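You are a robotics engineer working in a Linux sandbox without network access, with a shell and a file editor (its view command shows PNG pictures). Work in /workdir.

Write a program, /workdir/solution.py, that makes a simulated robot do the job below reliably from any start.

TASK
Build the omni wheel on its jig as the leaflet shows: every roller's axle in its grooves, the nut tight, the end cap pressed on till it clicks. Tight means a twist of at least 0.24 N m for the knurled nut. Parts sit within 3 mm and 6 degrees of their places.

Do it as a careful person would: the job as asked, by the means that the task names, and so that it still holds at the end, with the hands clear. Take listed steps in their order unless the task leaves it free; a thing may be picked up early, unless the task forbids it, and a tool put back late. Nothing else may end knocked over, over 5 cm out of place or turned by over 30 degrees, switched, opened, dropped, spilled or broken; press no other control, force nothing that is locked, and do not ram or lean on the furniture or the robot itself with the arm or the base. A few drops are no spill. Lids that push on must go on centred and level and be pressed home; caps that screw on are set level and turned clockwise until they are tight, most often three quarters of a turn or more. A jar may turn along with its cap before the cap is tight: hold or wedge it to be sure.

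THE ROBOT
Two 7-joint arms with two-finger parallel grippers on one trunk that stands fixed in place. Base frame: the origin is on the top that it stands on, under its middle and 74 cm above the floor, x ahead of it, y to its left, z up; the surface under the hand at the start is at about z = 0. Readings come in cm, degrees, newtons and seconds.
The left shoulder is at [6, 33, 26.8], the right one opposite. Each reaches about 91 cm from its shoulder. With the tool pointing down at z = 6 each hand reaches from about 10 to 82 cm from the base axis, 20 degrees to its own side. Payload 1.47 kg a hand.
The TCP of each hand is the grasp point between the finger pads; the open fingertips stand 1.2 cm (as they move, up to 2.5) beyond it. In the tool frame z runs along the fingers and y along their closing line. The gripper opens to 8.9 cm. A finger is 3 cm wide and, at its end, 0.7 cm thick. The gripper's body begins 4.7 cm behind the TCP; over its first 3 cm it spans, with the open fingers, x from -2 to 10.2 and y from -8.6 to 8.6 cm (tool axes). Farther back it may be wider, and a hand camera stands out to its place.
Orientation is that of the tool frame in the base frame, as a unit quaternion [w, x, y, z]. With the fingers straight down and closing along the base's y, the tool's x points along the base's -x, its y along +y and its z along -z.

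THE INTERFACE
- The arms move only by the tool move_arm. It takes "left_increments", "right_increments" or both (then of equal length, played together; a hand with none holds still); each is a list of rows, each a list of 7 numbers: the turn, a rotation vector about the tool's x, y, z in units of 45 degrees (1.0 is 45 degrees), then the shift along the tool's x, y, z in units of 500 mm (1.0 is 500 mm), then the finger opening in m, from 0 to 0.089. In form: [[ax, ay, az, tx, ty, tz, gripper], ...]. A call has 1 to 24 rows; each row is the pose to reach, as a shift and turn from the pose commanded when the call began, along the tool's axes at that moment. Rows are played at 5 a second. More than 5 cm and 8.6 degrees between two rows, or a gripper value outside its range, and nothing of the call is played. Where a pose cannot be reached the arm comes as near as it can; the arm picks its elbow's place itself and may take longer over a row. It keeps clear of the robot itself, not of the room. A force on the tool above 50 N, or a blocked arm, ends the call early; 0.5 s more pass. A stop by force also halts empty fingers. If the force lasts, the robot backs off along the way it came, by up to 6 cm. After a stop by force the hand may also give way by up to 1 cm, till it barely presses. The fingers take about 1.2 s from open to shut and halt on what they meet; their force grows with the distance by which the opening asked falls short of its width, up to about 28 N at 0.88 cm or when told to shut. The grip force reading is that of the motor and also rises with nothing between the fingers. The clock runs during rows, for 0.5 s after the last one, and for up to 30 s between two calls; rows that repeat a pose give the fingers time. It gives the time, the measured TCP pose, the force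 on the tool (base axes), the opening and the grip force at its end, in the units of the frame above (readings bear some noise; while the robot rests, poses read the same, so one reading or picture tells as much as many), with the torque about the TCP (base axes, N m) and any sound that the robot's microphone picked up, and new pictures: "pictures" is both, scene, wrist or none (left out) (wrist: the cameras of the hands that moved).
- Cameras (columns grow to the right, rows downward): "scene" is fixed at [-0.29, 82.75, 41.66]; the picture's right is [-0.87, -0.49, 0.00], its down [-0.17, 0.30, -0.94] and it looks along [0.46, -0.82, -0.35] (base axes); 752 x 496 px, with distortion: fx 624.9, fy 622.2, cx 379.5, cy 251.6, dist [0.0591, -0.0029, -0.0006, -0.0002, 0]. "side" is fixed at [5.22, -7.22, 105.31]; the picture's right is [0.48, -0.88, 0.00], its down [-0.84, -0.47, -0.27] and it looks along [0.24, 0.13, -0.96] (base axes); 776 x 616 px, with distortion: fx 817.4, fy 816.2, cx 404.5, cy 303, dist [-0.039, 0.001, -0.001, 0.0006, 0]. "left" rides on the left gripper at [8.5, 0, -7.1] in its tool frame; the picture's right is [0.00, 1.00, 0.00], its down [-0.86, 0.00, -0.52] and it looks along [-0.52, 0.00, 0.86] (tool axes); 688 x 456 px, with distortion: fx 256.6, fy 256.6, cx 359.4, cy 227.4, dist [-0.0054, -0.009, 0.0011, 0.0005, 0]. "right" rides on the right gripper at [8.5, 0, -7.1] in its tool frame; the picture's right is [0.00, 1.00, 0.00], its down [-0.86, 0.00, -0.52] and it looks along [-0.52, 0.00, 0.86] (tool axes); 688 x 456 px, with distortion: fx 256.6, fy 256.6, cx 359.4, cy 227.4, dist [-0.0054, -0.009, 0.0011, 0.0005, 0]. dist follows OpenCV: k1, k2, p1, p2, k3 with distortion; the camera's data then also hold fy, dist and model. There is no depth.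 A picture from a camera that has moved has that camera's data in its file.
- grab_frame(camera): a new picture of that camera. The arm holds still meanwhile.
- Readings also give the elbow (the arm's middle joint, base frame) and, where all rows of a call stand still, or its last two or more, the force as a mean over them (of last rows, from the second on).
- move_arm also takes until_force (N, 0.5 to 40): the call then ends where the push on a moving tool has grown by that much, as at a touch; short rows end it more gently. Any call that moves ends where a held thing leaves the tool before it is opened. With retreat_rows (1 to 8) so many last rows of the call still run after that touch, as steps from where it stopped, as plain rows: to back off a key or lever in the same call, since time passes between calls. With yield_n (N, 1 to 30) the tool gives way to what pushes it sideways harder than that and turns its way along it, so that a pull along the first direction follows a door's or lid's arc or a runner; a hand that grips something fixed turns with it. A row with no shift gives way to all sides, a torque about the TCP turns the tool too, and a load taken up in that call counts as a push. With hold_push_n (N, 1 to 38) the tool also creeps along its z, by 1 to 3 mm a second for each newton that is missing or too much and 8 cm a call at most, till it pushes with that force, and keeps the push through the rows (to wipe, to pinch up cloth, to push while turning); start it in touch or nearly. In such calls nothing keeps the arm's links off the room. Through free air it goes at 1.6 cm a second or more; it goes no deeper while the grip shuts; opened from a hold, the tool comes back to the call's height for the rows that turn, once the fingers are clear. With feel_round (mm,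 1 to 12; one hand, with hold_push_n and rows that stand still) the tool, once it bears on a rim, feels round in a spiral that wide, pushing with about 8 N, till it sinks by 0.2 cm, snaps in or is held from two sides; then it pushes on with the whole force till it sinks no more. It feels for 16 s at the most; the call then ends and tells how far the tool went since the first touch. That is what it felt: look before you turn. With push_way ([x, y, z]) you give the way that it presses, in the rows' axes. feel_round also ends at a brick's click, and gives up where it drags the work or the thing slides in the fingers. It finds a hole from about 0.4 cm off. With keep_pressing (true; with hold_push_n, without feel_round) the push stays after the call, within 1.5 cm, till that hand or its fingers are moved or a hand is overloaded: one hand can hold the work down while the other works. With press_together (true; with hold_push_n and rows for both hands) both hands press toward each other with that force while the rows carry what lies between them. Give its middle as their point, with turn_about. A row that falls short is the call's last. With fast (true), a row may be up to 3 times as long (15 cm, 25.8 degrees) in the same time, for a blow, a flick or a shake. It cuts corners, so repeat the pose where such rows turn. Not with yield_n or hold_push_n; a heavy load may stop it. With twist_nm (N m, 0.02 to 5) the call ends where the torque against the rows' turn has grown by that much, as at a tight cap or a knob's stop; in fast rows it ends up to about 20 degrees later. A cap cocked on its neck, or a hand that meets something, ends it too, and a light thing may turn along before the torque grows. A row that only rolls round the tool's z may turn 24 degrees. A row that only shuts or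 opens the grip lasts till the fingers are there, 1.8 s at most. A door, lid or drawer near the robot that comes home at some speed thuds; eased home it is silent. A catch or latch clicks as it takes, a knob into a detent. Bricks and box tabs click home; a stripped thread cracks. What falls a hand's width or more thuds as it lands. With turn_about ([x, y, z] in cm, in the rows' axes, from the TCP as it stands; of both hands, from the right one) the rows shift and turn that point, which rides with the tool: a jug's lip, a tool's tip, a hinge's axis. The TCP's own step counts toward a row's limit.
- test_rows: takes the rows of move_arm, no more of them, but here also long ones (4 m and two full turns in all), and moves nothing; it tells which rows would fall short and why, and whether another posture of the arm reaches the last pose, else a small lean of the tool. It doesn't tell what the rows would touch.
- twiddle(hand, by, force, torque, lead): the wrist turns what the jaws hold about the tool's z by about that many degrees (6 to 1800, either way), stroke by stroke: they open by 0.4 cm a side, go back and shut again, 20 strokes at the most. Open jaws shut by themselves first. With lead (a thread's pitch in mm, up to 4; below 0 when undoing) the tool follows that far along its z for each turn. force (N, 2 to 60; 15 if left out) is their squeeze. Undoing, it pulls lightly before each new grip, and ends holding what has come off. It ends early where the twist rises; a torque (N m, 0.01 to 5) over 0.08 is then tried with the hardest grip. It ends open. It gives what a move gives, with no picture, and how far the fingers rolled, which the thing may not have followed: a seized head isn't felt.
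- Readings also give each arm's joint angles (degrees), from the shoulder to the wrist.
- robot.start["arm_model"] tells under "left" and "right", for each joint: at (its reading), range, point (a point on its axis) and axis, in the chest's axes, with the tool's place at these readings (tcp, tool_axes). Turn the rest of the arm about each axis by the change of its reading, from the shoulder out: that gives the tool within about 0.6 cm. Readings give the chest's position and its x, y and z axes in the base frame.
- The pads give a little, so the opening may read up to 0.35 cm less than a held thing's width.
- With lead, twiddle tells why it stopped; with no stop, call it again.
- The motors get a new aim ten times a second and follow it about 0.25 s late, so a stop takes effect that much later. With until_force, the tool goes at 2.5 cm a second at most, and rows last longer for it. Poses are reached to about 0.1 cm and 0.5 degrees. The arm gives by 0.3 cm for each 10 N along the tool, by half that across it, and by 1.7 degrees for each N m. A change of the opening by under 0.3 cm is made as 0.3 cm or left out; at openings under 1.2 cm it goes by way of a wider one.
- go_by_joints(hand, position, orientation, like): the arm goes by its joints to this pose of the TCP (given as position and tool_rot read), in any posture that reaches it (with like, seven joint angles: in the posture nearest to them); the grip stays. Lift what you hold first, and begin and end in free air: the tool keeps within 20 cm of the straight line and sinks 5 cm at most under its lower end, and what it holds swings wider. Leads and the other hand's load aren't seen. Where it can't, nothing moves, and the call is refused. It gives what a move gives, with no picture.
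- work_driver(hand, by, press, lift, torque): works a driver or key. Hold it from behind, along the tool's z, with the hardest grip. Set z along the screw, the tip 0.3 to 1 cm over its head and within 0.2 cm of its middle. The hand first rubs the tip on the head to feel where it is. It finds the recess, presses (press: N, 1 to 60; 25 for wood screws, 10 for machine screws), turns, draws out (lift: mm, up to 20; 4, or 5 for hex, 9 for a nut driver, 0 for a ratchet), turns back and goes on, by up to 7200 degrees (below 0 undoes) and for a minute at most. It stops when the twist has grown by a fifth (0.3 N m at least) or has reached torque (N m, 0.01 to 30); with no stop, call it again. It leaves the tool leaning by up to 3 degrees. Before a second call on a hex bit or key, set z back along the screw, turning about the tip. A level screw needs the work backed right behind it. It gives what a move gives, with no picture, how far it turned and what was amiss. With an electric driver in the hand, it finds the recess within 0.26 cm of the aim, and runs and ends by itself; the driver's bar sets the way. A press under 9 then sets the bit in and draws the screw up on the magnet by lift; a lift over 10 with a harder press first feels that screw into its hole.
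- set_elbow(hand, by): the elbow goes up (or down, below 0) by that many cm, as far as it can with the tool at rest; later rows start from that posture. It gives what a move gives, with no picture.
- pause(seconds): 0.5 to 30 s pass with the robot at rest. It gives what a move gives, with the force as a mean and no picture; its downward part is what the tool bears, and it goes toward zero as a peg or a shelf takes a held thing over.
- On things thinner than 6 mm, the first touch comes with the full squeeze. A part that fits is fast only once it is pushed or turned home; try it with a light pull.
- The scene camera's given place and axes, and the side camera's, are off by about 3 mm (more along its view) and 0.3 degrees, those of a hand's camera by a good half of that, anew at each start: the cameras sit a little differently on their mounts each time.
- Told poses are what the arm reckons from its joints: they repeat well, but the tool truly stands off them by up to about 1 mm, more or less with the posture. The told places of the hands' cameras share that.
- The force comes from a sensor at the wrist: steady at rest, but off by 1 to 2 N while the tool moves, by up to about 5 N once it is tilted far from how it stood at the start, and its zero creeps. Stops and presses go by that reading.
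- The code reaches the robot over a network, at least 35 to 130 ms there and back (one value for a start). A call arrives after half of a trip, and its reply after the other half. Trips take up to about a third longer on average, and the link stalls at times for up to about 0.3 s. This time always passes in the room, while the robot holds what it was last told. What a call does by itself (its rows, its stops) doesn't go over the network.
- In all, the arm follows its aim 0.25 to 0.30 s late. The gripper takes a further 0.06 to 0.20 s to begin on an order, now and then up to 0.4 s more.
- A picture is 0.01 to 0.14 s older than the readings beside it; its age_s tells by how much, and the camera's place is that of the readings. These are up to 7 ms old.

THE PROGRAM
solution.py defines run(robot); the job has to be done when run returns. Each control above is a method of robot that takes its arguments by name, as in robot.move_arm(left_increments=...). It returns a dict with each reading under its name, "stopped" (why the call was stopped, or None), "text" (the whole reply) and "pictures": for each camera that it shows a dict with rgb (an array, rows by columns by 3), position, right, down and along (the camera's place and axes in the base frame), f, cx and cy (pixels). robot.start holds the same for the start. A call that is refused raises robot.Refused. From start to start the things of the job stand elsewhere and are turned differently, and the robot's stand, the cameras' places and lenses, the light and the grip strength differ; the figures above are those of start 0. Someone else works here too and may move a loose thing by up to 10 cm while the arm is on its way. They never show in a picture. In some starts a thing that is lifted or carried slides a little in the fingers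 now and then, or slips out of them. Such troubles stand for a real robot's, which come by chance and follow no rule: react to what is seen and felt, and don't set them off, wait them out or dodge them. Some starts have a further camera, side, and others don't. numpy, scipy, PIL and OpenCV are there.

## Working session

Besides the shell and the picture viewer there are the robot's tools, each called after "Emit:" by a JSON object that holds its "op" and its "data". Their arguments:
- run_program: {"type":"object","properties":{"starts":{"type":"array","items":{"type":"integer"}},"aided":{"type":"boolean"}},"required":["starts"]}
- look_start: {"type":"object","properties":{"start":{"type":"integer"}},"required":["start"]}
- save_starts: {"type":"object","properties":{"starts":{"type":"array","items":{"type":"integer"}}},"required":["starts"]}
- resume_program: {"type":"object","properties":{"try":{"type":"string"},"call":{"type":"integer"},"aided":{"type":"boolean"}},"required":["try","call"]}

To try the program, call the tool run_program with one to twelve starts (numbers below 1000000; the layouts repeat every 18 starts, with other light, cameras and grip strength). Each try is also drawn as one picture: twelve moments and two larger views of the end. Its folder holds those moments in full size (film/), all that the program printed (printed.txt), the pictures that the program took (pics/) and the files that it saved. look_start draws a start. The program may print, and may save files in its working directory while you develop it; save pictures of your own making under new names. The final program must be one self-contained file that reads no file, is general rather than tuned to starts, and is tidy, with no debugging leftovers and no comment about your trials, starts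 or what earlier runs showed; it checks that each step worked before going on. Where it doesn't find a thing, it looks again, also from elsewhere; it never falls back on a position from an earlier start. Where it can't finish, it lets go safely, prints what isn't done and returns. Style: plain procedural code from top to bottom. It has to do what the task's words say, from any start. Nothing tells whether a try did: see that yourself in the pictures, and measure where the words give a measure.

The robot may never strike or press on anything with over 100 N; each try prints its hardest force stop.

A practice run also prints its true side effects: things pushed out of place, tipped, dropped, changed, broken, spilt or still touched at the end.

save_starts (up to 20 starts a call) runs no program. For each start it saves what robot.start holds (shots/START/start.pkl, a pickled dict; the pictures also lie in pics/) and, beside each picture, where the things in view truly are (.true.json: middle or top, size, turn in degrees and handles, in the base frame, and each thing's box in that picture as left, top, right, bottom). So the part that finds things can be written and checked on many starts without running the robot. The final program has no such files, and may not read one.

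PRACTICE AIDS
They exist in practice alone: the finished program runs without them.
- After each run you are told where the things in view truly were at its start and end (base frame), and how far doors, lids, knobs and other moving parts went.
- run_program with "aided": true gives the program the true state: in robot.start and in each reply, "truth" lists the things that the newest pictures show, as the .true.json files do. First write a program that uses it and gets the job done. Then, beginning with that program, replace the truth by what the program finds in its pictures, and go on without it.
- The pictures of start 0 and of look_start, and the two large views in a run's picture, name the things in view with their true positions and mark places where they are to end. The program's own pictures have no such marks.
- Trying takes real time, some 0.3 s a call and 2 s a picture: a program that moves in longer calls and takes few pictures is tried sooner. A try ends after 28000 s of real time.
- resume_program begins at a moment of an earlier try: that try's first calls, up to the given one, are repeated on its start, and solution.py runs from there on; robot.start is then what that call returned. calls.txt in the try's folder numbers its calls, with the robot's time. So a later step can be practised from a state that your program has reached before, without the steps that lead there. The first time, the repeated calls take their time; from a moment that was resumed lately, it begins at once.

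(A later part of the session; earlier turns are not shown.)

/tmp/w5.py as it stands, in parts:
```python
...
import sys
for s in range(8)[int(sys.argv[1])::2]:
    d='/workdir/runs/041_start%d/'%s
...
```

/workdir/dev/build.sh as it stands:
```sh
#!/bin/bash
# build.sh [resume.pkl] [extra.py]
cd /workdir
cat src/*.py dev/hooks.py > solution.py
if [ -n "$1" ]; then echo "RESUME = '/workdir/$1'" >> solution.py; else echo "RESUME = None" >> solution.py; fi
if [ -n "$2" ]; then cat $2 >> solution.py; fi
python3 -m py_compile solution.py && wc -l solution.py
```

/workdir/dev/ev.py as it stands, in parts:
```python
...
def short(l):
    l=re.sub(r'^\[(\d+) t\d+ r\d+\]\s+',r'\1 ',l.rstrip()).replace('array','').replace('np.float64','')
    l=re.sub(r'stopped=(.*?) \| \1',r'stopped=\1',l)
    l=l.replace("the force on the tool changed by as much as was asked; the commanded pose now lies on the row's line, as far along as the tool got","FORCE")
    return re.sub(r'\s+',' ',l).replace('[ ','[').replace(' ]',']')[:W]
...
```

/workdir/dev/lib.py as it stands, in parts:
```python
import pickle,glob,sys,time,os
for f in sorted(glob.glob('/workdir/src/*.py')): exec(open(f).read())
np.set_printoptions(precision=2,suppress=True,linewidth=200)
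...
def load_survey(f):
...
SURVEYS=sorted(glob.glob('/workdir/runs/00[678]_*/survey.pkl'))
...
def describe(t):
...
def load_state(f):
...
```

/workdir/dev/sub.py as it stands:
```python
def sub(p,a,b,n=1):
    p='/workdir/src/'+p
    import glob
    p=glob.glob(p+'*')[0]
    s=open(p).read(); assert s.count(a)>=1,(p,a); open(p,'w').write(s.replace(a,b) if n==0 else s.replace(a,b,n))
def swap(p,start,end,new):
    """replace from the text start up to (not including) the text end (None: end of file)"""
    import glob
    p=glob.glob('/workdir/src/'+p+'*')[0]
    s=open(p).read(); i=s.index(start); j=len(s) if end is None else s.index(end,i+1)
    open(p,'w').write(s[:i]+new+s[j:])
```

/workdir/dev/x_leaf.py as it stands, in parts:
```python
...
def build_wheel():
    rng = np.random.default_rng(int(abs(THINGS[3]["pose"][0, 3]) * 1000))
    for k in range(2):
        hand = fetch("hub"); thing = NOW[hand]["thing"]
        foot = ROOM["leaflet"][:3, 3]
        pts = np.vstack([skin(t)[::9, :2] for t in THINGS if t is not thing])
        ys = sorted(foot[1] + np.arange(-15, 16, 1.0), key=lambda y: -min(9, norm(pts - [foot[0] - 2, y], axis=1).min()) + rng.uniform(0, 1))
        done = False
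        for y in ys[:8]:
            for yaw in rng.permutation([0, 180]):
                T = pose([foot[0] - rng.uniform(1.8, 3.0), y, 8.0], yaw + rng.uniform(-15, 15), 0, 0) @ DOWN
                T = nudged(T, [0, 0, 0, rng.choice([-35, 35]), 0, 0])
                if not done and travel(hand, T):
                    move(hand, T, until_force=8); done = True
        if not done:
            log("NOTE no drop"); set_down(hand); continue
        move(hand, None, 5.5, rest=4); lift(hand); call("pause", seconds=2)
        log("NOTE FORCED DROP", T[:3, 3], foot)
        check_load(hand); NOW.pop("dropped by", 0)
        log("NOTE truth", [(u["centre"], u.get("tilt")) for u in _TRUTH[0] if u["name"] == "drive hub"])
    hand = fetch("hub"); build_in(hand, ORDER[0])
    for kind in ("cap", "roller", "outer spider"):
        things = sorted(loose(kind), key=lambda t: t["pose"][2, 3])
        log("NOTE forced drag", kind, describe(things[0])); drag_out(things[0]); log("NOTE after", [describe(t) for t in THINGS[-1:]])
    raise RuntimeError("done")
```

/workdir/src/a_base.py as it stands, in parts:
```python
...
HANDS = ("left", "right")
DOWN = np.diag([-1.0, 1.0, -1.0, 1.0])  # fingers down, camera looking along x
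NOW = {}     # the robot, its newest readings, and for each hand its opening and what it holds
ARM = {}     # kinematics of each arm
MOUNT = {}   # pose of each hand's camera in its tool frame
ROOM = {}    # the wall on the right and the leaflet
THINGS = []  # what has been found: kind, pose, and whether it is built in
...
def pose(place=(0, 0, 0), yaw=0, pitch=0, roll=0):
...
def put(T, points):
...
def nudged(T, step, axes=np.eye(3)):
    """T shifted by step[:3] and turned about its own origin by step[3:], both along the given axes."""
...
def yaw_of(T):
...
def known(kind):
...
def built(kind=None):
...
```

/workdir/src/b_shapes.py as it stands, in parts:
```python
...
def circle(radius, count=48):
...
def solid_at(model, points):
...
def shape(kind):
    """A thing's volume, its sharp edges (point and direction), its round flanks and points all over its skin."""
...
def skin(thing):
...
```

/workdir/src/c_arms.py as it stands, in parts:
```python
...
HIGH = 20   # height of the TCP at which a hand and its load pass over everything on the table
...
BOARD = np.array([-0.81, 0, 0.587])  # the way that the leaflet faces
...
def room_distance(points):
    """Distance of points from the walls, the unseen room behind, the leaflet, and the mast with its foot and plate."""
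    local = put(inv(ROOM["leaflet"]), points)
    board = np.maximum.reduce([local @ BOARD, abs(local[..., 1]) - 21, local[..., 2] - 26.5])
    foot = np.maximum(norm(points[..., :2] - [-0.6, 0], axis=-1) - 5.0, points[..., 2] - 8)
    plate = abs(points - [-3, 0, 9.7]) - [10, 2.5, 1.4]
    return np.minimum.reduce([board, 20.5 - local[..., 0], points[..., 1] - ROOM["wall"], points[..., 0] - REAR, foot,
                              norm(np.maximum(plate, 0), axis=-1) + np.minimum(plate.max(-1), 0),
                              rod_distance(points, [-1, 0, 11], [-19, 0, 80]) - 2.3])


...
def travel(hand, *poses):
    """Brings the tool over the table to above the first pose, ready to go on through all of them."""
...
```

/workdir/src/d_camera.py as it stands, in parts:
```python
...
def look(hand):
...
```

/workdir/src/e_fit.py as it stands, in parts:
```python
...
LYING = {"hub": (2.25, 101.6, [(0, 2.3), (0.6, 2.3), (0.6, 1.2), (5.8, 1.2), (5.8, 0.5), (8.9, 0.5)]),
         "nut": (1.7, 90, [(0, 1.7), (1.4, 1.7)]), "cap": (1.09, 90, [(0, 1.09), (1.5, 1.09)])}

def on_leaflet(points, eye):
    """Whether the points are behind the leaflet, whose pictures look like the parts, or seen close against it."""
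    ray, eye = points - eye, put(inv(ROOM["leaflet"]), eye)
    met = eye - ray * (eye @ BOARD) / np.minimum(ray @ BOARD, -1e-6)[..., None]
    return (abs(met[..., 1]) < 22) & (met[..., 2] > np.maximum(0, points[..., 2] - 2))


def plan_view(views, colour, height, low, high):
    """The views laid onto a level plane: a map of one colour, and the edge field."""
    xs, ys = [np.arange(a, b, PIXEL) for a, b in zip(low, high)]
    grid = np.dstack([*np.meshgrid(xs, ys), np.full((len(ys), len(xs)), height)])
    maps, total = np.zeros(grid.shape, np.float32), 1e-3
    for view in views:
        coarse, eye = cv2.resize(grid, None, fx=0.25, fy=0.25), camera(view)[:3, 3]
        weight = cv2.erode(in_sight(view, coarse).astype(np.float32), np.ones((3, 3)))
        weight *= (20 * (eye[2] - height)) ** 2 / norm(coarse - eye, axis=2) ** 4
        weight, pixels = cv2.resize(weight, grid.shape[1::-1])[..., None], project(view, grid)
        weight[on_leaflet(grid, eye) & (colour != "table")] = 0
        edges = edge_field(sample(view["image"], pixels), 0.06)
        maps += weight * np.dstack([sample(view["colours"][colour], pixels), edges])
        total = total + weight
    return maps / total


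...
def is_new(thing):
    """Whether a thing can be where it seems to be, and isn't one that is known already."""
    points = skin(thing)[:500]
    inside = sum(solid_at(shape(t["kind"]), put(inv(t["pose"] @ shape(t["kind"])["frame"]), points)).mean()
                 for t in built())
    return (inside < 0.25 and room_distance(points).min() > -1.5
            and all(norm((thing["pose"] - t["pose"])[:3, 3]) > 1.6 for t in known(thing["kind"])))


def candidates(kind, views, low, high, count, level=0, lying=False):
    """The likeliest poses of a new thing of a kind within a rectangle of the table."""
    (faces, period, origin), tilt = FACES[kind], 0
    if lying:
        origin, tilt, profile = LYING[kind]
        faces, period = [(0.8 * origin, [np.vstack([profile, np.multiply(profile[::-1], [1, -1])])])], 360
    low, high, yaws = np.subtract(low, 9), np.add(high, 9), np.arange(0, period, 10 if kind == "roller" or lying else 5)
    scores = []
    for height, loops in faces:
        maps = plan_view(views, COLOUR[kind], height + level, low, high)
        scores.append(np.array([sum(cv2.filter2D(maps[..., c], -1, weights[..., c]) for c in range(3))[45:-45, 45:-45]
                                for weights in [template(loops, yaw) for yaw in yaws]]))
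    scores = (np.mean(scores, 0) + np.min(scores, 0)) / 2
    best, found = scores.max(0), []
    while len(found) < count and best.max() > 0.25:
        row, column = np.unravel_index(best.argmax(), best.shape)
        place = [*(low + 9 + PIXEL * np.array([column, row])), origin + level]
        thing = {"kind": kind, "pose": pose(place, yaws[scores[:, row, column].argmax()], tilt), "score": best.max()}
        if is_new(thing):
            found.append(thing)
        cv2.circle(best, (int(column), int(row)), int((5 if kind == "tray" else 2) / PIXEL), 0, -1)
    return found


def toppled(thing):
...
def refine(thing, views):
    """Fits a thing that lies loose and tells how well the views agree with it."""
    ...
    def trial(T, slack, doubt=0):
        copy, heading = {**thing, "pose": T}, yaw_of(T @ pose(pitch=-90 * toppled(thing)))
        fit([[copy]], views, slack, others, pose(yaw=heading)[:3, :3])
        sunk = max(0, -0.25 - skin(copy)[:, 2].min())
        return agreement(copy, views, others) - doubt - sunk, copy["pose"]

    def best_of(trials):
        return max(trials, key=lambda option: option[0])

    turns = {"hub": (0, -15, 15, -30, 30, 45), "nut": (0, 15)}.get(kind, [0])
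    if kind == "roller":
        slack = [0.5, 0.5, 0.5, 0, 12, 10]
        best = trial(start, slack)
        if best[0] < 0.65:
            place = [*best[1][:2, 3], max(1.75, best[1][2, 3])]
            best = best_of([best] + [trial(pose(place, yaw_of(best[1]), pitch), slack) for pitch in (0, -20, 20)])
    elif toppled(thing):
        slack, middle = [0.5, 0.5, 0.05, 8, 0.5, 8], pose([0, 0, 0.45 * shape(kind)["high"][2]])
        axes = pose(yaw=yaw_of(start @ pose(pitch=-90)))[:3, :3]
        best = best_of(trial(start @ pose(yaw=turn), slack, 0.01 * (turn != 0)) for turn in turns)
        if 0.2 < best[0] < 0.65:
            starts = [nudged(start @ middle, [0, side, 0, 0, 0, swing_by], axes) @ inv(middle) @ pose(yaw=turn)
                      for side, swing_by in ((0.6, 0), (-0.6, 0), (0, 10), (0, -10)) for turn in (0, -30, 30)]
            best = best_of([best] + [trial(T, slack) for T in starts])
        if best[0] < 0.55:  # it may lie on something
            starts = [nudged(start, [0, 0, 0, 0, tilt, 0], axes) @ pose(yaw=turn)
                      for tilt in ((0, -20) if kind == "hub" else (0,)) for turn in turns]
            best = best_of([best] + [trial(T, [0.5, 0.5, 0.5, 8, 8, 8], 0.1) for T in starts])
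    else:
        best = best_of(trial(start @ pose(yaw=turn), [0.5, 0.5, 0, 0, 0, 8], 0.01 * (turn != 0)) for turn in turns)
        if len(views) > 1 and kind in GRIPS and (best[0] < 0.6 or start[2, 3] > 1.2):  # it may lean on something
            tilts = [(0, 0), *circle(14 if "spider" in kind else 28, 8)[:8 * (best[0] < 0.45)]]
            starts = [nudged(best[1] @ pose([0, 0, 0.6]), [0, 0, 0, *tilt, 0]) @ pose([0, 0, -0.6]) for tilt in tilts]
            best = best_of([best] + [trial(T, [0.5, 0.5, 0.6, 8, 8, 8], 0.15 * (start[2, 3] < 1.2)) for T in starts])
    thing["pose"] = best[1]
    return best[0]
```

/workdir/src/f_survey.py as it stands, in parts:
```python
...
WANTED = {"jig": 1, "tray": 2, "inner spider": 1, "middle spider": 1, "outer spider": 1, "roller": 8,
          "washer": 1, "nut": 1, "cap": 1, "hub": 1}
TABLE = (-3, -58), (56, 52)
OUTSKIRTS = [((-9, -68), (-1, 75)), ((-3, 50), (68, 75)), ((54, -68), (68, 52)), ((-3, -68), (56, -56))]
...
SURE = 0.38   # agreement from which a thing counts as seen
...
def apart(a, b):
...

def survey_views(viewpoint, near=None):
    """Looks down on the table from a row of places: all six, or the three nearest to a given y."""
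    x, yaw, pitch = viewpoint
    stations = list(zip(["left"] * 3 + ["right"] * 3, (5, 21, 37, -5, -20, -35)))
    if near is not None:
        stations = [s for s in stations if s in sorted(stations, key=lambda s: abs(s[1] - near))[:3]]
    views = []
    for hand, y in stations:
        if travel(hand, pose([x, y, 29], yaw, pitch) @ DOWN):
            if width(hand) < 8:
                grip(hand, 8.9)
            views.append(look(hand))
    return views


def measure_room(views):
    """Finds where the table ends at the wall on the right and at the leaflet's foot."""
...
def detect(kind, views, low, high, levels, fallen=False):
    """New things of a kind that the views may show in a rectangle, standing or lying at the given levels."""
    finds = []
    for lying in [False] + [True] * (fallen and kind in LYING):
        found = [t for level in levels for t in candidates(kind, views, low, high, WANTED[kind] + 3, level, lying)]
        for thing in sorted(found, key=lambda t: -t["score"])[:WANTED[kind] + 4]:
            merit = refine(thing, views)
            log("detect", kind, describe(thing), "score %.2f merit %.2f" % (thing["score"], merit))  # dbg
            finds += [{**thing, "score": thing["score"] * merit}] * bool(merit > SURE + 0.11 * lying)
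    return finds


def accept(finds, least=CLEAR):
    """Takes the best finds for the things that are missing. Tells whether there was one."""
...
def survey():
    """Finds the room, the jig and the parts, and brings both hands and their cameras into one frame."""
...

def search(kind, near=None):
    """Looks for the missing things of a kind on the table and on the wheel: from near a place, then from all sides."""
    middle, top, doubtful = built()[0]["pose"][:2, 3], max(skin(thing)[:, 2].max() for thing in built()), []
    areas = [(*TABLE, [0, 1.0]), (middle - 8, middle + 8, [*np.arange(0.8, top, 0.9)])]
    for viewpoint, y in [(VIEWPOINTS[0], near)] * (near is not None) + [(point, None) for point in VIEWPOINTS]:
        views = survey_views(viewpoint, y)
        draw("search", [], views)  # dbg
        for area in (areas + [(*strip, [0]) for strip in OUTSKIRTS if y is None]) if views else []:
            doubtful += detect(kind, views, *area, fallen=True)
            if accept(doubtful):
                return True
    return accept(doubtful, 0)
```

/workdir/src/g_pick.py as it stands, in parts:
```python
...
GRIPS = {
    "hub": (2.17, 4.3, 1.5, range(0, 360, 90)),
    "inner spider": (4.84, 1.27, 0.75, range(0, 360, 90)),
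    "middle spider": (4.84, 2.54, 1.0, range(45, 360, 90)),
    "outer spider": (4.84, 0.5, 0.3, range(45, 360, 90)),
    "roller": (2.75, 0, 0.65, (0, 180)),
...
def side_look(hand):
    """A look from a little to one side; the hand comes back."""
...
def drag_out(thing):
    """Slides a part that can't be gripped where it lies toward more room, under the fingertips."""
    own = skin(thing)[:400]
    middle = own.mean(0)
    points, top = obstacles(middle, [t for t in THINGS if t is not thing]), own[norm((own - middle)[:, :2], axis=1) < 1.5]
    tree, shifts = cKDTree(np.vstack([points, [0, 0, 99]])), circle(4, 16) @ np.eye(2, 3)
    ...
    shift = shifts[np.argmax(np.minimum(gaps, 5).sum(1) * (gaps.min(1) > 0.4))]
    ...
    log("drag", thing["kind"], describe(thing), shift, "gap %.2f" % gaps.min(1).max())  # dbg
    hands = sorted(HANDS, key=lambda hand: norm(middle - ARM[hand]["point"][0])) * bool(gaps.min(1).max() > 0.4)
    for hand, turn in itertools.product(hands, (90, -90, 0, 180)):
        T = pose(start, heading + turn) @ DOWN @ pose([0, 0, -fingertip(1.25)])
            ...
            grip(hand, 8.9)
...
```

```bash
cd /workdir; cat > /tmp/ed.py <<'E'
exec(open('dev/sub.py').read())
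sub('e_', '''        slack, middle = [0.5, 0.5, 0.05, 8, 0.5, 8], pose([0, 0, 0.45 * shape(kind)["high"][2]])
        axes = pose(yaw=yaw_of(start @ pose(pitch=-90)))[:3, :3]
''', '''        slack, axes = [0.5, 0.5, 0.05, 8, 0.5, 8], pose(yaw=yaw_of(start @ pose(pitch=-90)))[:3, :3]
''')
sub('e_', '''"nut": (0, 15)}.get(kind, [0])
''', '''"nut": (0, 15)}.get(kind, [0])
    middle = pose([0, 0, 0.45 * shape(kind)["high"][2]])
''')
swap('e_', '            tilts = [(0, 0), *circle(14', '    thing["pose"] = best[1]', '''            slack, doubt = [0.5, 0.5, 0.6, 8, 8, 8], 0.15 * (start[2, 3] < 1.2)
            tilts = [(0, 0), *circle(28 if kind in ("nut", "cap", "washer") else 15, 8)[:8 * (best[0] < 0.45)]]
            leaning = best_of(trial(nudged(best[1] @ middle, [0, 0, 0.4 * any(tilt), *tilt, 0]) @ inv(middle), slack, doubt)
                              for tilt in tilts)
            best = best_of([best, leaning] + [trial(leaning[1] @ pose(yaw=turn), slack, doubt) for turn in turns[1:]])
''')
E
python3 /tmp/ed.py; sed -i 's/for s in range(8)\[/for s in [0,3,6][/; s/\[:3\]:/[:2]:/' /tmp/w5.py; time (python3 /tmp/w5.py 0 > /tmp/o0 & python3 /tmp/w5.py 1 > /tmp/o1; wait); sort /tmp/o0 /tmp/o1
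```

```text
start0/d114 3 16  | (45.74 6.18 0.69 y-0.7 t16.4) score 0.67 merit 0.42 off 0.1 | (45.38 5.51 -0.00 y-36.6 t0.0) score 0.51 merit 0.16 off 2.0
start0/d128 6 16  | (45.74 6.17 0.63 y-0.3 t16.9) score 0.67 merit 0.44 off 0.1 | (45.52 5.40 -0.00 y2.8 t0.0) score 0.51 merit 0.19 off 2.1
start3/d116 3 13  | (45.86 14.81 0.54 y-9.3 t13.4) score 0.53 merit 0.54 off 0.1 | (47.57 15.55 0.00 y-27.8 t0.0) score 0.45 merit 0.20 off 2.1
start3/d130 6 13  | (46.89 14.18 -0.00 y6.2 t0.0) score 0.56 merit 0.27 off 0.7 | (45.36 16.29 0.00 y36.8 t0.0) score 0.37 merit 0.20 off 2.7
start6/d110 3 22  | (47.04 -11.21 0.00 y33.6 t0.0) score 0.56 merit 0.17 off 1.8 | (45.25 -12.10 0.00 y23.9 t0.0) score 0.49 merit 0.16 off 2.8
start6/d124 6 22  | (46.87 -11.30 -0.00 y-6.7 t0.0) score 0.54 merit 0.17 off 1.9 | (45.63 -11.17 1.04 y15.0 t22.0) score 0.45 merit 0.46 off 0.2
real	0m15.206s
user	0m23.420s
sys	0m0.296s
```

```bash
cd /workdir; cat > /tmp/ed.py <<'E'
exec(open('dev/sub.py').read())
sub('f_', '''    return accept(doubtful, 0)
''', '''    while doubtful:
        find = max(doubtful, key=lambda t: t["score"])
        views, doubtful = close_views(find), [t for t in doubtful if apart(t, find) > 3]
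        if views and is_seen(find, refine(find, views)) and accept([find], 0):
            return True
    return False
''')
sub('f_', '''def search(''', '''def close_views(thing):
    """Two looks at a thing from just over it."""
    for hand, yaw in itertools.product(nearest_first(thing), (0, 90, -90)):
        if travel(hand, pose([*skin(thing).mean(0)[:2], HIGH], yaw) @ DOWN):
            return [look(hand)] + side_look(hand)
    return []


def search(''')
sub('f_', '''def survey_views(''', '''def nearest_first(thing):
    return sorted(HANDS, key=lambda hand: norm(thing["pose"][:3, 3] - ARM[hand]["point"][0]))


def is_seen(thing, merit):
    """A toppled part has more ways to fit by chance, so it has to fit better."""
    return bool(merit > SURE + 0.11 * (thing["kind"] in LYING and toppled(thing)))


def survey_views(''')
sub('f_', '* bool(merit > SURE + 0.11 * lying)', '* is_seen(thing, merit)')
sub('g_', '''    hands = sorted(HANDS, key=lambda hand: norm(middle - ARM[hand]["point"][0])) * bool(gaps.min(1).max() > 0.4)
    for hand, turn in itertools.product(hands, (90, -90, 0, 180)):''', '''    if gaps.min(1).max() <= 0.4:
        return
    for hand, turn in itertools.product(nearest_first(thing), (90, -90, 0, 180)):''')
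E
python3 /tmp/ed.py; cat > /tmp/w6.py <<'E'
exec(open('/workdir/dev/lib.py').read())
import cProfile,pstats
views,_,truth=load_state('041_start0/d128_search.pkl')
middle, top = built()[0]["pose"][:2, 3], max(skin(thing)[:, 2].max() for thing in built())
areas = [(*TABLE, [0, 1.0]), (middle - 8, middle + 8, [*np.arange(0.8, top, 0.9)])]+[(*strip, [0]) for strip in OUTSKIRTS]
p=cProfile.Profile();p.enable()
for a in areas:
    t0=time.time(); detect('hub',views,*a,fallen=True); print('%.0f s'%(time.time()-t0))
p.disable(); pstats.Stats(p).sort_stats('cumtime').print_stats(14)
E
python3 /tmp/w6.py | cut -c1-130
```

```text
detect hub (45.66 6.87 1.00 y-6.1 t0.0) score 0.68 merit 0.31
detect hub (45.74 6.17 0.63 y-0.3 t16.9) score 0.67 merit 0.44
detect hub (6.85 37.09 1.00 y47.7 t0.0) score 0.65 merit 0.12
detect hub (7.81 -37.13 1.00 y-23.1 t0.0) score 0.65 merit 0.14
detect hub (6.73 37.16 0.00 y46.3 t0.0) score 0.63 merit 0.14
detect hub (33.58 -0.46 2.25 y-174.1 t100.1) score 0.83 merit 0.41
detect hub (24.84 -0.45 2.25 y-112.0 t100.7) score 0.83 merit 0.38
detect hub (33.59 10.76 2.26 y174.1 t100.1) score 0.83 merit 0.40
detect hub (24.86 10.72 2.25 y112.6 t100.8) score 0.83 merit 0.38
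detect hub (32.73 10.06 3.25 y47.7 t102.0) score 0.80 merit 0.40
35 s
detect hub (25.61 2.40 0.48 y0.0 t7.2) score 0.63 merit 0.16
detect hub (32.07 1.84 0.80 y-1.2 t0.0) score 0.62 merit 0.19
detect hub (32.11 2.34 0.55 y1.4 t4.4) score 0.62 merit 0.21
detect hub (25.19 1.89 0.80 y1.6 t0.0) score 0.60 merit 0.14
detect hub (32.04 6.63 0.80 y4.6 t0.0) score 0.60 merit 0.19
detect hub (25.17 -0.45 3.04 y-120.8 t101.0) score 0.81 merit 0.32
detect hub (32.78 10.25 3.03 y48.8 t102.4) score 0.80 merit 0.39
detect hub (24.90 10.18 3.03 y110.5 t102.0) score 0.80 merit 0.37
detect hub (32.82 -0.41 3.05 y-45.7 t101.8) score 0.80 merit 0.37
detect hub (24.99 10.14 3.95 y111.3 t101.8) score 0.78 merit 0.37
30 s
detect hub (-1.84 -42.80 2.25 y82.7 t101.6) score 0.66 merit 0.05
detect hub (-1.22 33.93 2.25 y120.2 t101.8) score 0.65 merit 0.11
detect hub (-1.16 -49.72 2.25 y-99.9 t101.2) score 0.65 merit 0.03
detect hub (-1.34 36.84 2.26 y173.5 t101.6) score 0.64 merit 0.10
8 s
detect hub (44.65 70.97 0.00 y-40.0 t0.0) score 0.60 merit 0.07
detect hub (45.54 73.72 -0.00 y0.1 t0.0) score 0.57 merit 0.04
detect hub (43.15 66.69 0.00 y3.0 t0.0) score 0.57 merit 0.12
detect hub (43.81 68.86 -0.00 y-2.4 t0.0) score 0.55 merit 0.06
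detect hub (43.38 63.09 2.18 y86.6 t73.2) score 0.89 merit 0.22
detect hub (43.00 73.81 2.25 y-49.5 t101.6) score 0.81 merit 0.33
detect hub (42.55 68.19 2.25 y-87.7 t101.6) score 0.79 merit 0.34
detect hub (44.21 71.08 2.24 y-37.4 t101.5) score 0.79 merit 0.36
11 s
detect hub (55.40 -52.27 2.24 y-4.9 t101.6) score 0.67 merit 0.15
detect hub (56.70 -51.32 2.24 y16.9 t101.6) score 0.47 merit 0.17
detect hub (58.53 -51.43 2.25 y69.5 t101.6) score 0.33 merit 0.12
5 s
1 s
         27963062 function calls (27939264 primitive calls) in 89.101 seconds

   Ordered by: cumulative time
   List reduced from 245 to 14 due to restriction <14>

   ncalls  tottime  percall  cumtime  percall filename:lineno(function)
        6    0.004    0.001   89.101   14.850 <string>:50(detect)
       35    0.006    0.000   72.994    2.086 <string>:195(refine)
      814    0.029    0.000   72.832    0.089 <string>:200(trial)
      814    1.325    0.002   54.367    0.067 <string>:54(fit)
55667/32079    0.034    0.000   29.773    0.001 {built-in method builtins.max}
       97    0.000    0.000   29.745    0.307 <string>:206(best_of)
     9768    0.704    0.000   25.709    0.003 <string>:7(visible)
     7326    0.189    0.000   22.123    0.003 <string>:15(visible_edges)
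   166812    7.734    0.000   18.544    0.000 <string>:76(project)
      814    0.136    0.000   18.284    0.022 <string>:86(agreement)
    23902    5.941    0.000   17.883    0.001 <string>:29(nearest_edges)
    21710    1.435    0.000   16.177    0.001 <string>:48(pixel_rates)
       20    0.048    0.002   16.101    0.805 <string>:167(candidates)
    27403    3.873    0.000   12.080    0.000 <string>:136(hides)
```

```bash
cd /workdir; cat > /tmp/ed.py <<'E'
exec(open('dev/sub.py').read())
sub('f_', '''        found = [t for level in levels for t in candidates(kind, views, low, high, WANTED[kind] + 3, level, lying)]
''', '''        found = [thing for level in levels[::1 + lying]
                 for thing in candidates(kind, views, low, high, WANTED[kind] + 3, level, lying)]
''')
swap('e_', '''    points = skin(thing)[:500]
    inside''', 'def candidates', '''    kind, points = thing["kind"], skin(thing)[:500]
    inside = sum(solid_at(shape(t["kind"]), put(inv(t["pose"] @ shape(t["kind"])["frame"]), points)).mean()
                 for t in (THINGS if kind == "hub" else built()))
    return (inside < (0.04 if kind == "hub" else 0.25) and room_distance(points).min() > -1.5
            and all(norm((thing["pose"] - t["pose"])[:3, 3]) > 1.6 for t in known(kind)))


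''')
E
python3 /tmp/ed.py; cat > /tmp/w7.py <<'E'
exec(open('/workdir/dev/lib.py').read())
for f in ('041_start0/d128_search.pkl','040_start215/d109_search.pkl','040_start215/d123_search.pkl'):
    views,_,truth=load_state(f); print(f)
    for t in candidates('hub',views,*TABLE,8,0,True):
        points=skin(t)[:500]
        print(describe(t),'%.2f'%t['score'],'%.3f'%sum(solid_at(shape(u["kind"]), put(inv(u["pose"] @ shape(u["kind"])["frame"]), points)).mean() for u in THINGS))
E
python3 /tmp/w7.py | cut -c1-130
```

```text
041_start0/d128_search.pkl
(12.00 29.00 2.25 y-80.0 t101.6) 0.77 0.000
(12.00 -29.40 2.25 y80.0 t101.6) 0.75 0.000
(12.60 -33.00 2.25 y50.0 t101.6) 0.75 0.000
(10.60 -27.80 2.25 y100.0 t101.6) 0.74 0.000
(10.60 27.40 2.25 y-100.0 t101.6) 0.74 0.000
(12.60 32.80 2.25 y-50.0 t101.6) 0.74 0.000
(10.60 37.20 2.25 y100.0 t101.6) 0.73 0.000
(12.60 35.00 2.25 y70.0 t101.6) 0.73 0.000
040_start215/d109_search.pkl
(10.60 -26.40 2.25 y100.0 t101.6) 0.78 0.000
(6.00 -25.20 2.25 y140.0 t101.6) 0.78 0.000
(13.20 -31.20 2.25 y-40.0 t101.6) 0.78 0.000
(-0.40 -33.00 2.25 y-130.0 t101.6) 0.77 0.000
(12.00 -28.60 2.25 y80.0 t101.6) 0.77 0.000
(10.60 27.20 2.25 y-100.0 t101.6) 0.77 0.000
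(12.00 28.80 2.25 y-80.0 t101.6) 0.77 0.000
(4.00 -26.00 2.25 y160.0 t101.6) 0.77 0.000
040_start215/d123_search.pkl
(12.00 29.20 2.25 y-80.0 t101.6) 0.76 0.000
(12.60 -33.20 2.25 y50.0 t101.6) 0.76 0.000
(12.00 -29.40 2.25 y80.0 t101.6) 0.76 0.000
(10.60 -27.80 2.25 y100.0 t101.6) 0.74 0.000
(5.80 -26.00 2.25 y140.0 t101.6) 0.73 0.000
(10.60 27.60 2.25 y-100.0 t101.6) 0.73 0.000
(12.40 31.80 2.25 y-60.0 t101.6) 0.73 0.000
(10.60 37.40 2.25 y100.0 t101.6) 0.73 0.000
```

```bash
cd /workdir; cat > /tmp/ed.py <<'E'
exec(open('dev/sub.py').read())
swap('e_', 'def on_leaflet(', 'def plan_view', '''def screened(points, eye):
    """Whether the points are behind a shoulder's column, or behind or close before the leaflet with its pictures."""
    ray, local = points - eye, put(inv(ROOM["leaflet"]), eye)
    met = local - ray * (local @ BOARD) / np.minimum(ray @ BOARD, -1e-6)[..., None]
    hidden, ray = (abs(met[..., 1]) < 22) & (met[..., 2] > np.maximum(0, points[..., 2] - 2)), ray[..., :2]
    for column in [(ARM[hand]["point"][0] - eye)[:2] for hand in HANDS]:
        share = np.clip(ray @ column / (norm(ray, axis=-1) ** 2 + 1e-9), 0, 1)
        hidden |= norm(column - share[..., None] * ray, axis=-1) < 6.5
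    return hidden


''')
sub('e_', 'on_leaflet(grid, eye)', 'screened(grid, eye)')
E
python3 /tmp/ed.py; python3 /tmp/w7.py | cut -c1-130; ls runs/00[678]_*/survey.pkl | wc -l; cat dev/t21.py | head -40
```

```text
041_start0/d128_search.pkl
(4.80 -3.60 2.25 y-80.0 t101.6) 0.70 0.000
(4.80 3.60 2.25 y80.0 t101.6) 0.69 0.000
(48.00 -52.80 2.25 y180.0 t101.6) 0.64 0.000
(2.80 -4.80 2.25 y-110.0 t101.6) 0.62 0.000
(2.80 4.60 2.25 y110.0 t101.6) 0.62 0.000
(5.20 1.60 2.25 y70.0 t101.6) 0.60 0.000
(5.20 -1.60 2.25 y-70.0 t101.6) 0.60 0.000
(55.80 -52.20 2.25 y10.0 t101.6) 0.60 0.000
040_start215/d109_search.pkl
(5.00 3.40 2.25 y80.0 t101.6) 0.74 0.000
(4.40 -4.00 2.25 y-90.0 t101.6) 0.73 0.000
(3.60 5.00 2.25 y100.0 t101.6) 0.69 0.000
(5.40 -2.20 2.25 y-70.0 t101.6) 0.68 0.000
(23.00 -52.60 2.25 y170.0 t101.6) 0.63 0.000
(2.80 -5.40 2.25 y-110.0 t101.6) 0.62 0.000
(1.60 5.40 2.25 y120.0 t101.6) 0.61 0.000
(11.00 -52.60 2.25 y170.0 t101.6) 0.61 0.000
040_start215/d123_search.pkl
(5.00 3.20 2.25 y80.0 t101.6) 0.69 0.000
(4.80 -3.80 2.25 y-80.0 t101.6) 0.69 0.000
(3.60 4.80 2.25 y100.0 t101.6) 0.66 0.000
(3.00 -4.80 2.25 y-110.0 t101.6) 0.63 0.000
(5.20 -1.80 2.25 y-70.0 t101.6) 0.62 0.000
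(52.80 -52.60 2.25 y170.0 t101.6) 0.61 0.000
(5.20 1.20 2.25 y70.0 t101.6) 0.59 0.000
(50.80 -52.40 2.25 y170.0 t101.6) 0.57 0.000
18
exec(open('/workdir/dev/lib.py').read())
import sys
for name in sys.argv[2:]:
    views,things,truth=load_state(name)
    kind=sys.argv[1]
    print(name,[ (u['centre'],u.get('tilt'),u['yaw']) for u in truth if NAMES.get(u['name'],u['name'])==kind])
    middle, top = built()[0]["pose"][:2, 3], max(skin(thing)[:, 2].max() for thing in built())
    areas = [(*TABLE, [0, 1.0]), (middle - 8, middle + 8, [*np.arange(0.8, top, 0.9)])]
    t0=time.time()
    print(any(detect(kind, views, *area, fallen=True) for area in areas), time.time()-t0)
```

```bash
cd /workdir; cat > /tmp/ed.py <<'E'
exec(open('dev/sub.py').read())
sub('e_', '''    """Whether the points are behind a shoulder's column, or behind or close before the leaflet with its pictures."""''', '''    """Whether the points are behind the wall or a column of the robot, or behind or close before the leaflet."""''')
sub('e_', '''    for column in [(ARM[hand]["point"][0] - eye)[:2] for hand in HANDS]:''', '''    for column in np.array([ARM[hand]["point"][0, :2] for hand in HANDS] + [MAST]) - eye[:2]:''')
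sub('e_', '''< 6.5
    return hidden
''', '''< 6.5
    return hidden | (points[..., 1] < ROOM["wall"])
''')
sub('c_', 'norm(points[..., :2] - [-0.6, 0], axis=-1)', 'norm(points[..., :2] - MAST, axis=-1)')
sub('c_', '''BOARD = ''', '''MAST = (-0.6, 0)  # foot of the robot's camera mast
BOARD = ''')
E
python3 /tmp/ed.py; python3 /tmp/w7.py | cut -c1-130 | head -20; cat > dev/t24.py <<'E'
# regression of the survey's detection on the saved surveys
exec(open('/workdir/dev/lib.py').read())
import sys
LOG=[]
def log(*a): LOG.append(a)
for f in SURVEYS[int(sys.argv[1])::2]:
    for d in (NOW,ARM,MOUNT,ROOM): d.clear()
    THINGS.clear(); t0=time.time()
    views,truth=load_survey(f)
    ROOM.update(wall=-53.0, leaflet=pose([43, 0, 0])); measure_room(views)
    found=[(refine(j,views),j) for j in candidates('jig',views,*TABLE,2)]
    m,jig=max(found,key=lambda x:x[0]); THINGS.append(jig)
    sp=[t for k in ("inner spider", "middle spider", "outer spider") for t in candidates(k,views,*TABLE,1)]
    spoff=[round(min([norm((t['pose']-u['pose'])[:2,3]) for u in truth if u['kind']==t['kind']]+[99]),1) for t in sp]
    jig['built']=True
    for kind in list(WANTED)[1:]: accept(detect(kind, views, *TABLE, [1.0 * (kind == "washer")]))
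    out={k:len(known(k)) for k in WANTED if len(known(k))!=WANTED[k]}
    bad=[(t['kind'],describe(t)) for t in THINGS if t['kind'] in GRIPS and min([norm((t['pose']-u['pose'])[:2,3]) for u in truth if u['kind']==t['kind']]+[99])>0.7]
    low=min(THINGS[1:],key=lambda t:t['score'])
    print(f.split('/')[-2],len(views),'jig %.2f'%m,spoff,'missing',out,'bad',bad,'least',low['kind'],'%.2f'%low['score'],'hub %.2f'%known('hub')[0]['score'] if known('hub') else '','%.0fs'%(time.time()-t0),flush=True)
E
time (python3 dev/t24.py 0 > /tmp/o0 2>&1 & python3 dev/t24.py 1 > /tmp/o1 2>&1; wait); sort /tmp/o0 /tmp/o1 | sed 's/np.float64//g'
```

```text
041_start0/d128_search.pkl
(47.60 -52.80 2.25 y180.0 t101.6) 0.73 0.000
(53.60 -52.80 2.25 y-0.0 t101.6) 0.73 0.000
(55.60 -52.60 2.25 y-0.0 t101.6) 0.69 0.000
(49.60 -53.00 2.25 y-0.0 t101.6) 0.66 0.000
(38.80 -52.20 2.25 y170.0 t101.6) 0.54 0.000
(52.20 -51.20 2.25 y20.0 t101.6) 0.54 0.000
(42.20 8.80 2.25 y130.0 t101.6) 0.50 0.000
(47.80 4.20 2.25 y-30.0 t101.6) 0.50 0.002
040_start215/d109_search.pkl
(30.20 -53.20 2.25 y-0.0 t101.6) 0.79 0.000
(12.40 -53.20 2.25 y-0.0 t101.6) 0.79 0.000
(23.80 -53.20 2.25 y180.0 t101.6) 0.78 0.000
(3.80 -53.20 2.25 y180.0 t101.6) 0.78 0.000
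(17.20 -53.20 2.25 y180.0 t101.6) 0.76 0.000
(25.80 -53.40 2.25 y180.0 t101.6) 0.74 0.000
(44.60 -52.40 2.25 y10.0 t101.6) 0.72 0.000
(36.00 -52.40 2.25 y10.0 t101.6) 0.71 0.000
040_start215/d123_search.pkl
(55.80 -53.20 2.25 y180.0 t101.6) 0.74 0.000
006_start18 6 jig 0.67 [(0.3), (0.3), (0.4)] missing {} bad [] least hub 0.63 hub 0.63 69s
006_start19 6 jig 0.68 [(0.1), (0.1), (0.0)] missing {} bad [] least hub 0.67 hub 0.67 61s
006_start20 6 jig 0.60 [(0.0), (0.3), (0.3)] missing {'hub': 0} bad [] least roller 0.65  72s
007_start21 6 jig 0.83 [(0.2), (0.3), (0.3)] missing {} bad [] least hub 0.71 hub 0.71 70s
007_start22 6 jig 0.69 [(0.1), (0.1), (0.1)] missing {'nut': 0} bad [] least hub 0.64 hub 0.64 68s
007_start23 6 jig 0.60 [(0.3), (0.3), (0.5)] missing {'hub': 0} bad [] least roller 0.66  70s
007_start24 6 jig 0.71 [(0.4), (0.3), (0.4)] missing {} bad [] least hub 0.55 hub 0.55 66s
007_start25 6 jig 0.70 [(0.1), (0.2), (0.4)] missing {'hub': 0} bad [] least roller 0.57  66s
007_start26 6 jig 0.72 [(0.4), (0.4), (0.3)] missing {} bad [] least roller 0.53 hub 0.64 63s
007_start27 6 jig 0.79 [(0.4), (0.3), (0.2)] missing {} bad [] least hub 0.52 hub 0.52 65s
007_start28 6 jig 0.61 [(0.3), (0.3), (0.5)] missing {'hub': 0} bad [] least roller 0.61  53s
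008_start29 6 jig 0.85 [(0.1), (0.2), (0.1)] missing {} bad [] least hub 0.68 hub 0.68 58s
008_start30 6 jig 0.71 [(0.2), (0.2), (0.2)] missing {} bad [] least hub 0.60 hub 0.60 58s
008_start31 6 jig 0.68 [(0.3), (0.0), (0.2)] missing {} bad [] least hub 0.69 hub 0.69 62s
008_start32 6 jig 0.79 [(0.1), (0.2), (0.2)] missing {} bad [] least hub 0.52 hub 0.52 58s
008_start33 6 jig 0.66 [(0.3), (0.3), (0.2)] missing {} bad [] least roller 0.61 hub 0.78 60s
008_start34 6 jig 0.56 [(0.3), (0.3), (0.3)] missing {} bad [] least roller 0.66 hub 0.73 51s
008_start35 6 jig 0.66 [(0.2), (0.4), (0.4)] missing {} bad [] least hub 0.62 hub 0.62 53s
real	9m23.685s
user	18m27.877s
sys	0m2.817s
```

```bash
cd /workdir; cat > /tmp/ed.py <<'E'
exec(open('dev/sub.py').read())
sub('e_', '''behind the wall or a column of the robot, or''', '''behind a column of the robot, or''')
sub('e_', '''    return hidden | (points[..., 1] < ROOM["wall"])
''', '''    return hidden
''')
E
python3 /tmp/ed.py; cat > /tmp/w8.py <<'E'
import sys
src=open('/workdir/dev/lib.py').read()
if sys.argv[1]=='old': src=src.replace('/workdir/src/','/tmp/src_bak6/')
exec(src)
def log(*a): pass
for name,kind in (('006_start20','hub'),('007_start22','nut'),('007_start23','hub'),('007_start25','hub'),('007_start28','hub'),('007_start27','hub')):
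    for d in (NOW,ARM,MOUNT,ROOM): d.clear()
    THINGS.clear(); t0=time.time()
    views,truth=load_survey('/workdir/runs/%s/survey.pkl'%name)
    ROOM.update(wall=-53.0, leaflet=pose([43, 0, 0])); measure_room(views)
    c=[u for u in truth if u['kind']==kind][0]['pose'][:2,3]
    t=candidates(kind,views,c-3,c+3,1)[0]; m=refine(t,views)
    print(sys.argv[1],name,kind,c,describe(t),'score %.2f merit %.2f'%(t['score'],m),flush=True)
E
time (python3 /tmp/w8.py old > /tmp/o0 2>&1 & python3 /tmp/w8.py new > /tmp/o1 2>&1; wait); sort -k2 /tmp/o0 /tmp/o1; grep -h "detect hub" runs/040_start2*/log.txt | awk '$1 ~ /^\[[0-9][0-9]$/' | awk '{print $(NF-2)*$NF}' | sort -rn | head -16 | tr '\n' ' '
```

```text
new 006_start20 hub [12.4 20. ] (12.41 19.58 -0.00 y-24.6 t0.0) score 0.82 merit 0.52
old 006_start20 hub [12.4 20. ] (12.41 19.58 -0.00 y-24.7 t0.0) score 0.82 merit 0.52
new 007_start22 nut [41.2 38. ] (41.22 38.34 -0.00 y8.2 t0.0) score 1.52 merit 0.34
old 007_start22 nut [41.2 38. ] (41.22 38.34 -0.00 y8.2 t0.0) score 1.52 merit 0.35
old 007_start23 hub [16.4  4. ] (16.58 3.81 -0.00 y14.5 t0.0) score 0.77 merit 0.58
new 007_start23 hub [16.4  4. ] (16.58 3.81 -0.00 y14.6 t0.0) score 0.77 merit 0.58
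new 007_start25 hub [39.7  2.9] (39.77 2.99 0.00 y-8.4 t0.0) score 0.89 merit 0.50
old 007_start25 hub [39.7  2.9] (39.77 2.99 0.00 y-8.4 t0.0) score 0.89 merit 0.50
new 007_start27 hub [43.7 15.2] (43.62 15.08 0.00 y-9.4 t0.0) score 0.83 merit 0.63
old 007_start27 hub [43.7 15.2] (43.62 15.08 0.00 y-9.4 t0.0) score 0.83 merit 0.63
new 007_start28 hub [ 9.1 11. ] (9.07 11.04 -0.00 y2.6 t0.0) score 0.79 merit 0.49
old 007_start28 hub [ 9.1 11. ] (9.07 11.04 -0.00 y2.7 t0.0) score 0.79 merit 0.49
0.8295 0.8216 0.8036 0.8034 0.7844 0.7828 0.7592 0.7004 0.6984 0.6831 0.6138 0.546 0.1071 0.096 0.0945 0.0884 
real	0m11.027s
user	0m17.031s
sys	0m0.592s
```

```bash
cd /workdir; python3 - <<'E'
s=open('dev/x_leaf.py').read()
s=s.replace("for k in range(2):","for k in range(1):").replace("rng.permutation([0, 180])","rng.permutation([90, -90])")
s=s.replace("""T = pose([foot[0] - rng.uniform(1.8, 3.0), y, 8.0], yaw + rng.uniform(-15, 15), 0, 0) @ DOWN
                T = nudged(T, [0, 0, 0, rng.choice([-35, 35]), 0, 0])""","""T = pose([foot[0] - rng.uniform(1.5, 2.3), y, 8.0], yaw + rng.uniform(-8, 8), -60, 0) @ DOWN""")
a=s.index('    for kind in ("cap", "roller"'); b=s.index('    raise RuntimeError("done")')
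drag=s[a:b]; s=s[:a]+s[b:]
s=s.replace("    for k in range(1):",drag+"    for k in range(1):")
s+='''
_call2 = call
def call(name, **a):
    if time.time() - _T0 > 900: raise SystemExit
    return _call2(name, **a)
'''
open('dev/x_leaf.py','w').write(s)
E
cat dev/x_leaf.py | sed -n 12,45p; dev/build.sh "" dev/x_leaf.py
```

```text
            return hand
    raise RuntimeError("no fetch")
def build_wheel():
    rng = np.random.default_rng(int(abs(THINGS[3]["pose"][0, 3]) * 1000))
    for kind in ("cap", "roller", "outer spider"):
        things = sorted(loose(kind), key=lambda t: t["pose"][2, 3])
        log("NOTE forced drag", kind, describe(things[0])); drag_out(things[0]); log("NOTE after", [describe(t) for t in THINGS[-1:]])
    for k in range(1):
        hand = fetch("hub"); thing = NOW[hand]["thing"]
        foot = ROOM["leaflet"][:3, 3]
        pts = np.vstack([skin(t)[::9, :2] for t in THINGS if t is not thing])
        ys = sorted(foot[1] + np.arange(-15, 16, 1.0), key=lambda y: -min(9, norm(pts - [foot[0] - 2, y], axis=1).min()) + rng.uniform(0, 1))
        done = False
        for y in ys[:8]:
            for yaw in rng.permutation([90, -90]):
                T = pose([foot[0] - rng.uniform(1.5, 2.3), y, 8.0], yaw + rng.uniform(-8, 8), -60, 0) @ DOWN
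                if not done and travel(hand, T):
                    move(hand, T, until_force=8); done = True
        if not done:
            log("NOTE no drop"); set_down(hand); continue
        move(hand, None, 5.5, rest=4); lift(hand); call("pause", seconds=2)
        log("NOTE FORCED DROP", T[:3, 3], foot)
        check_load(hand); NOW.pop("dropped by", 0)
        log("NOTE truth", [(u["centre"], u.get("tilt")) for u in _TRUTH[0] if u["name"] == "drive hub"])
    hand = fetch("hub"); build_in(hand, ORDER[0])
    raise RuntimeError("done")

_call2 = call
def call(name, **a):
    if time.time() - _T0 > 900: raise SystemExit
    return _call2(name, **a)
1943 solution.py
```

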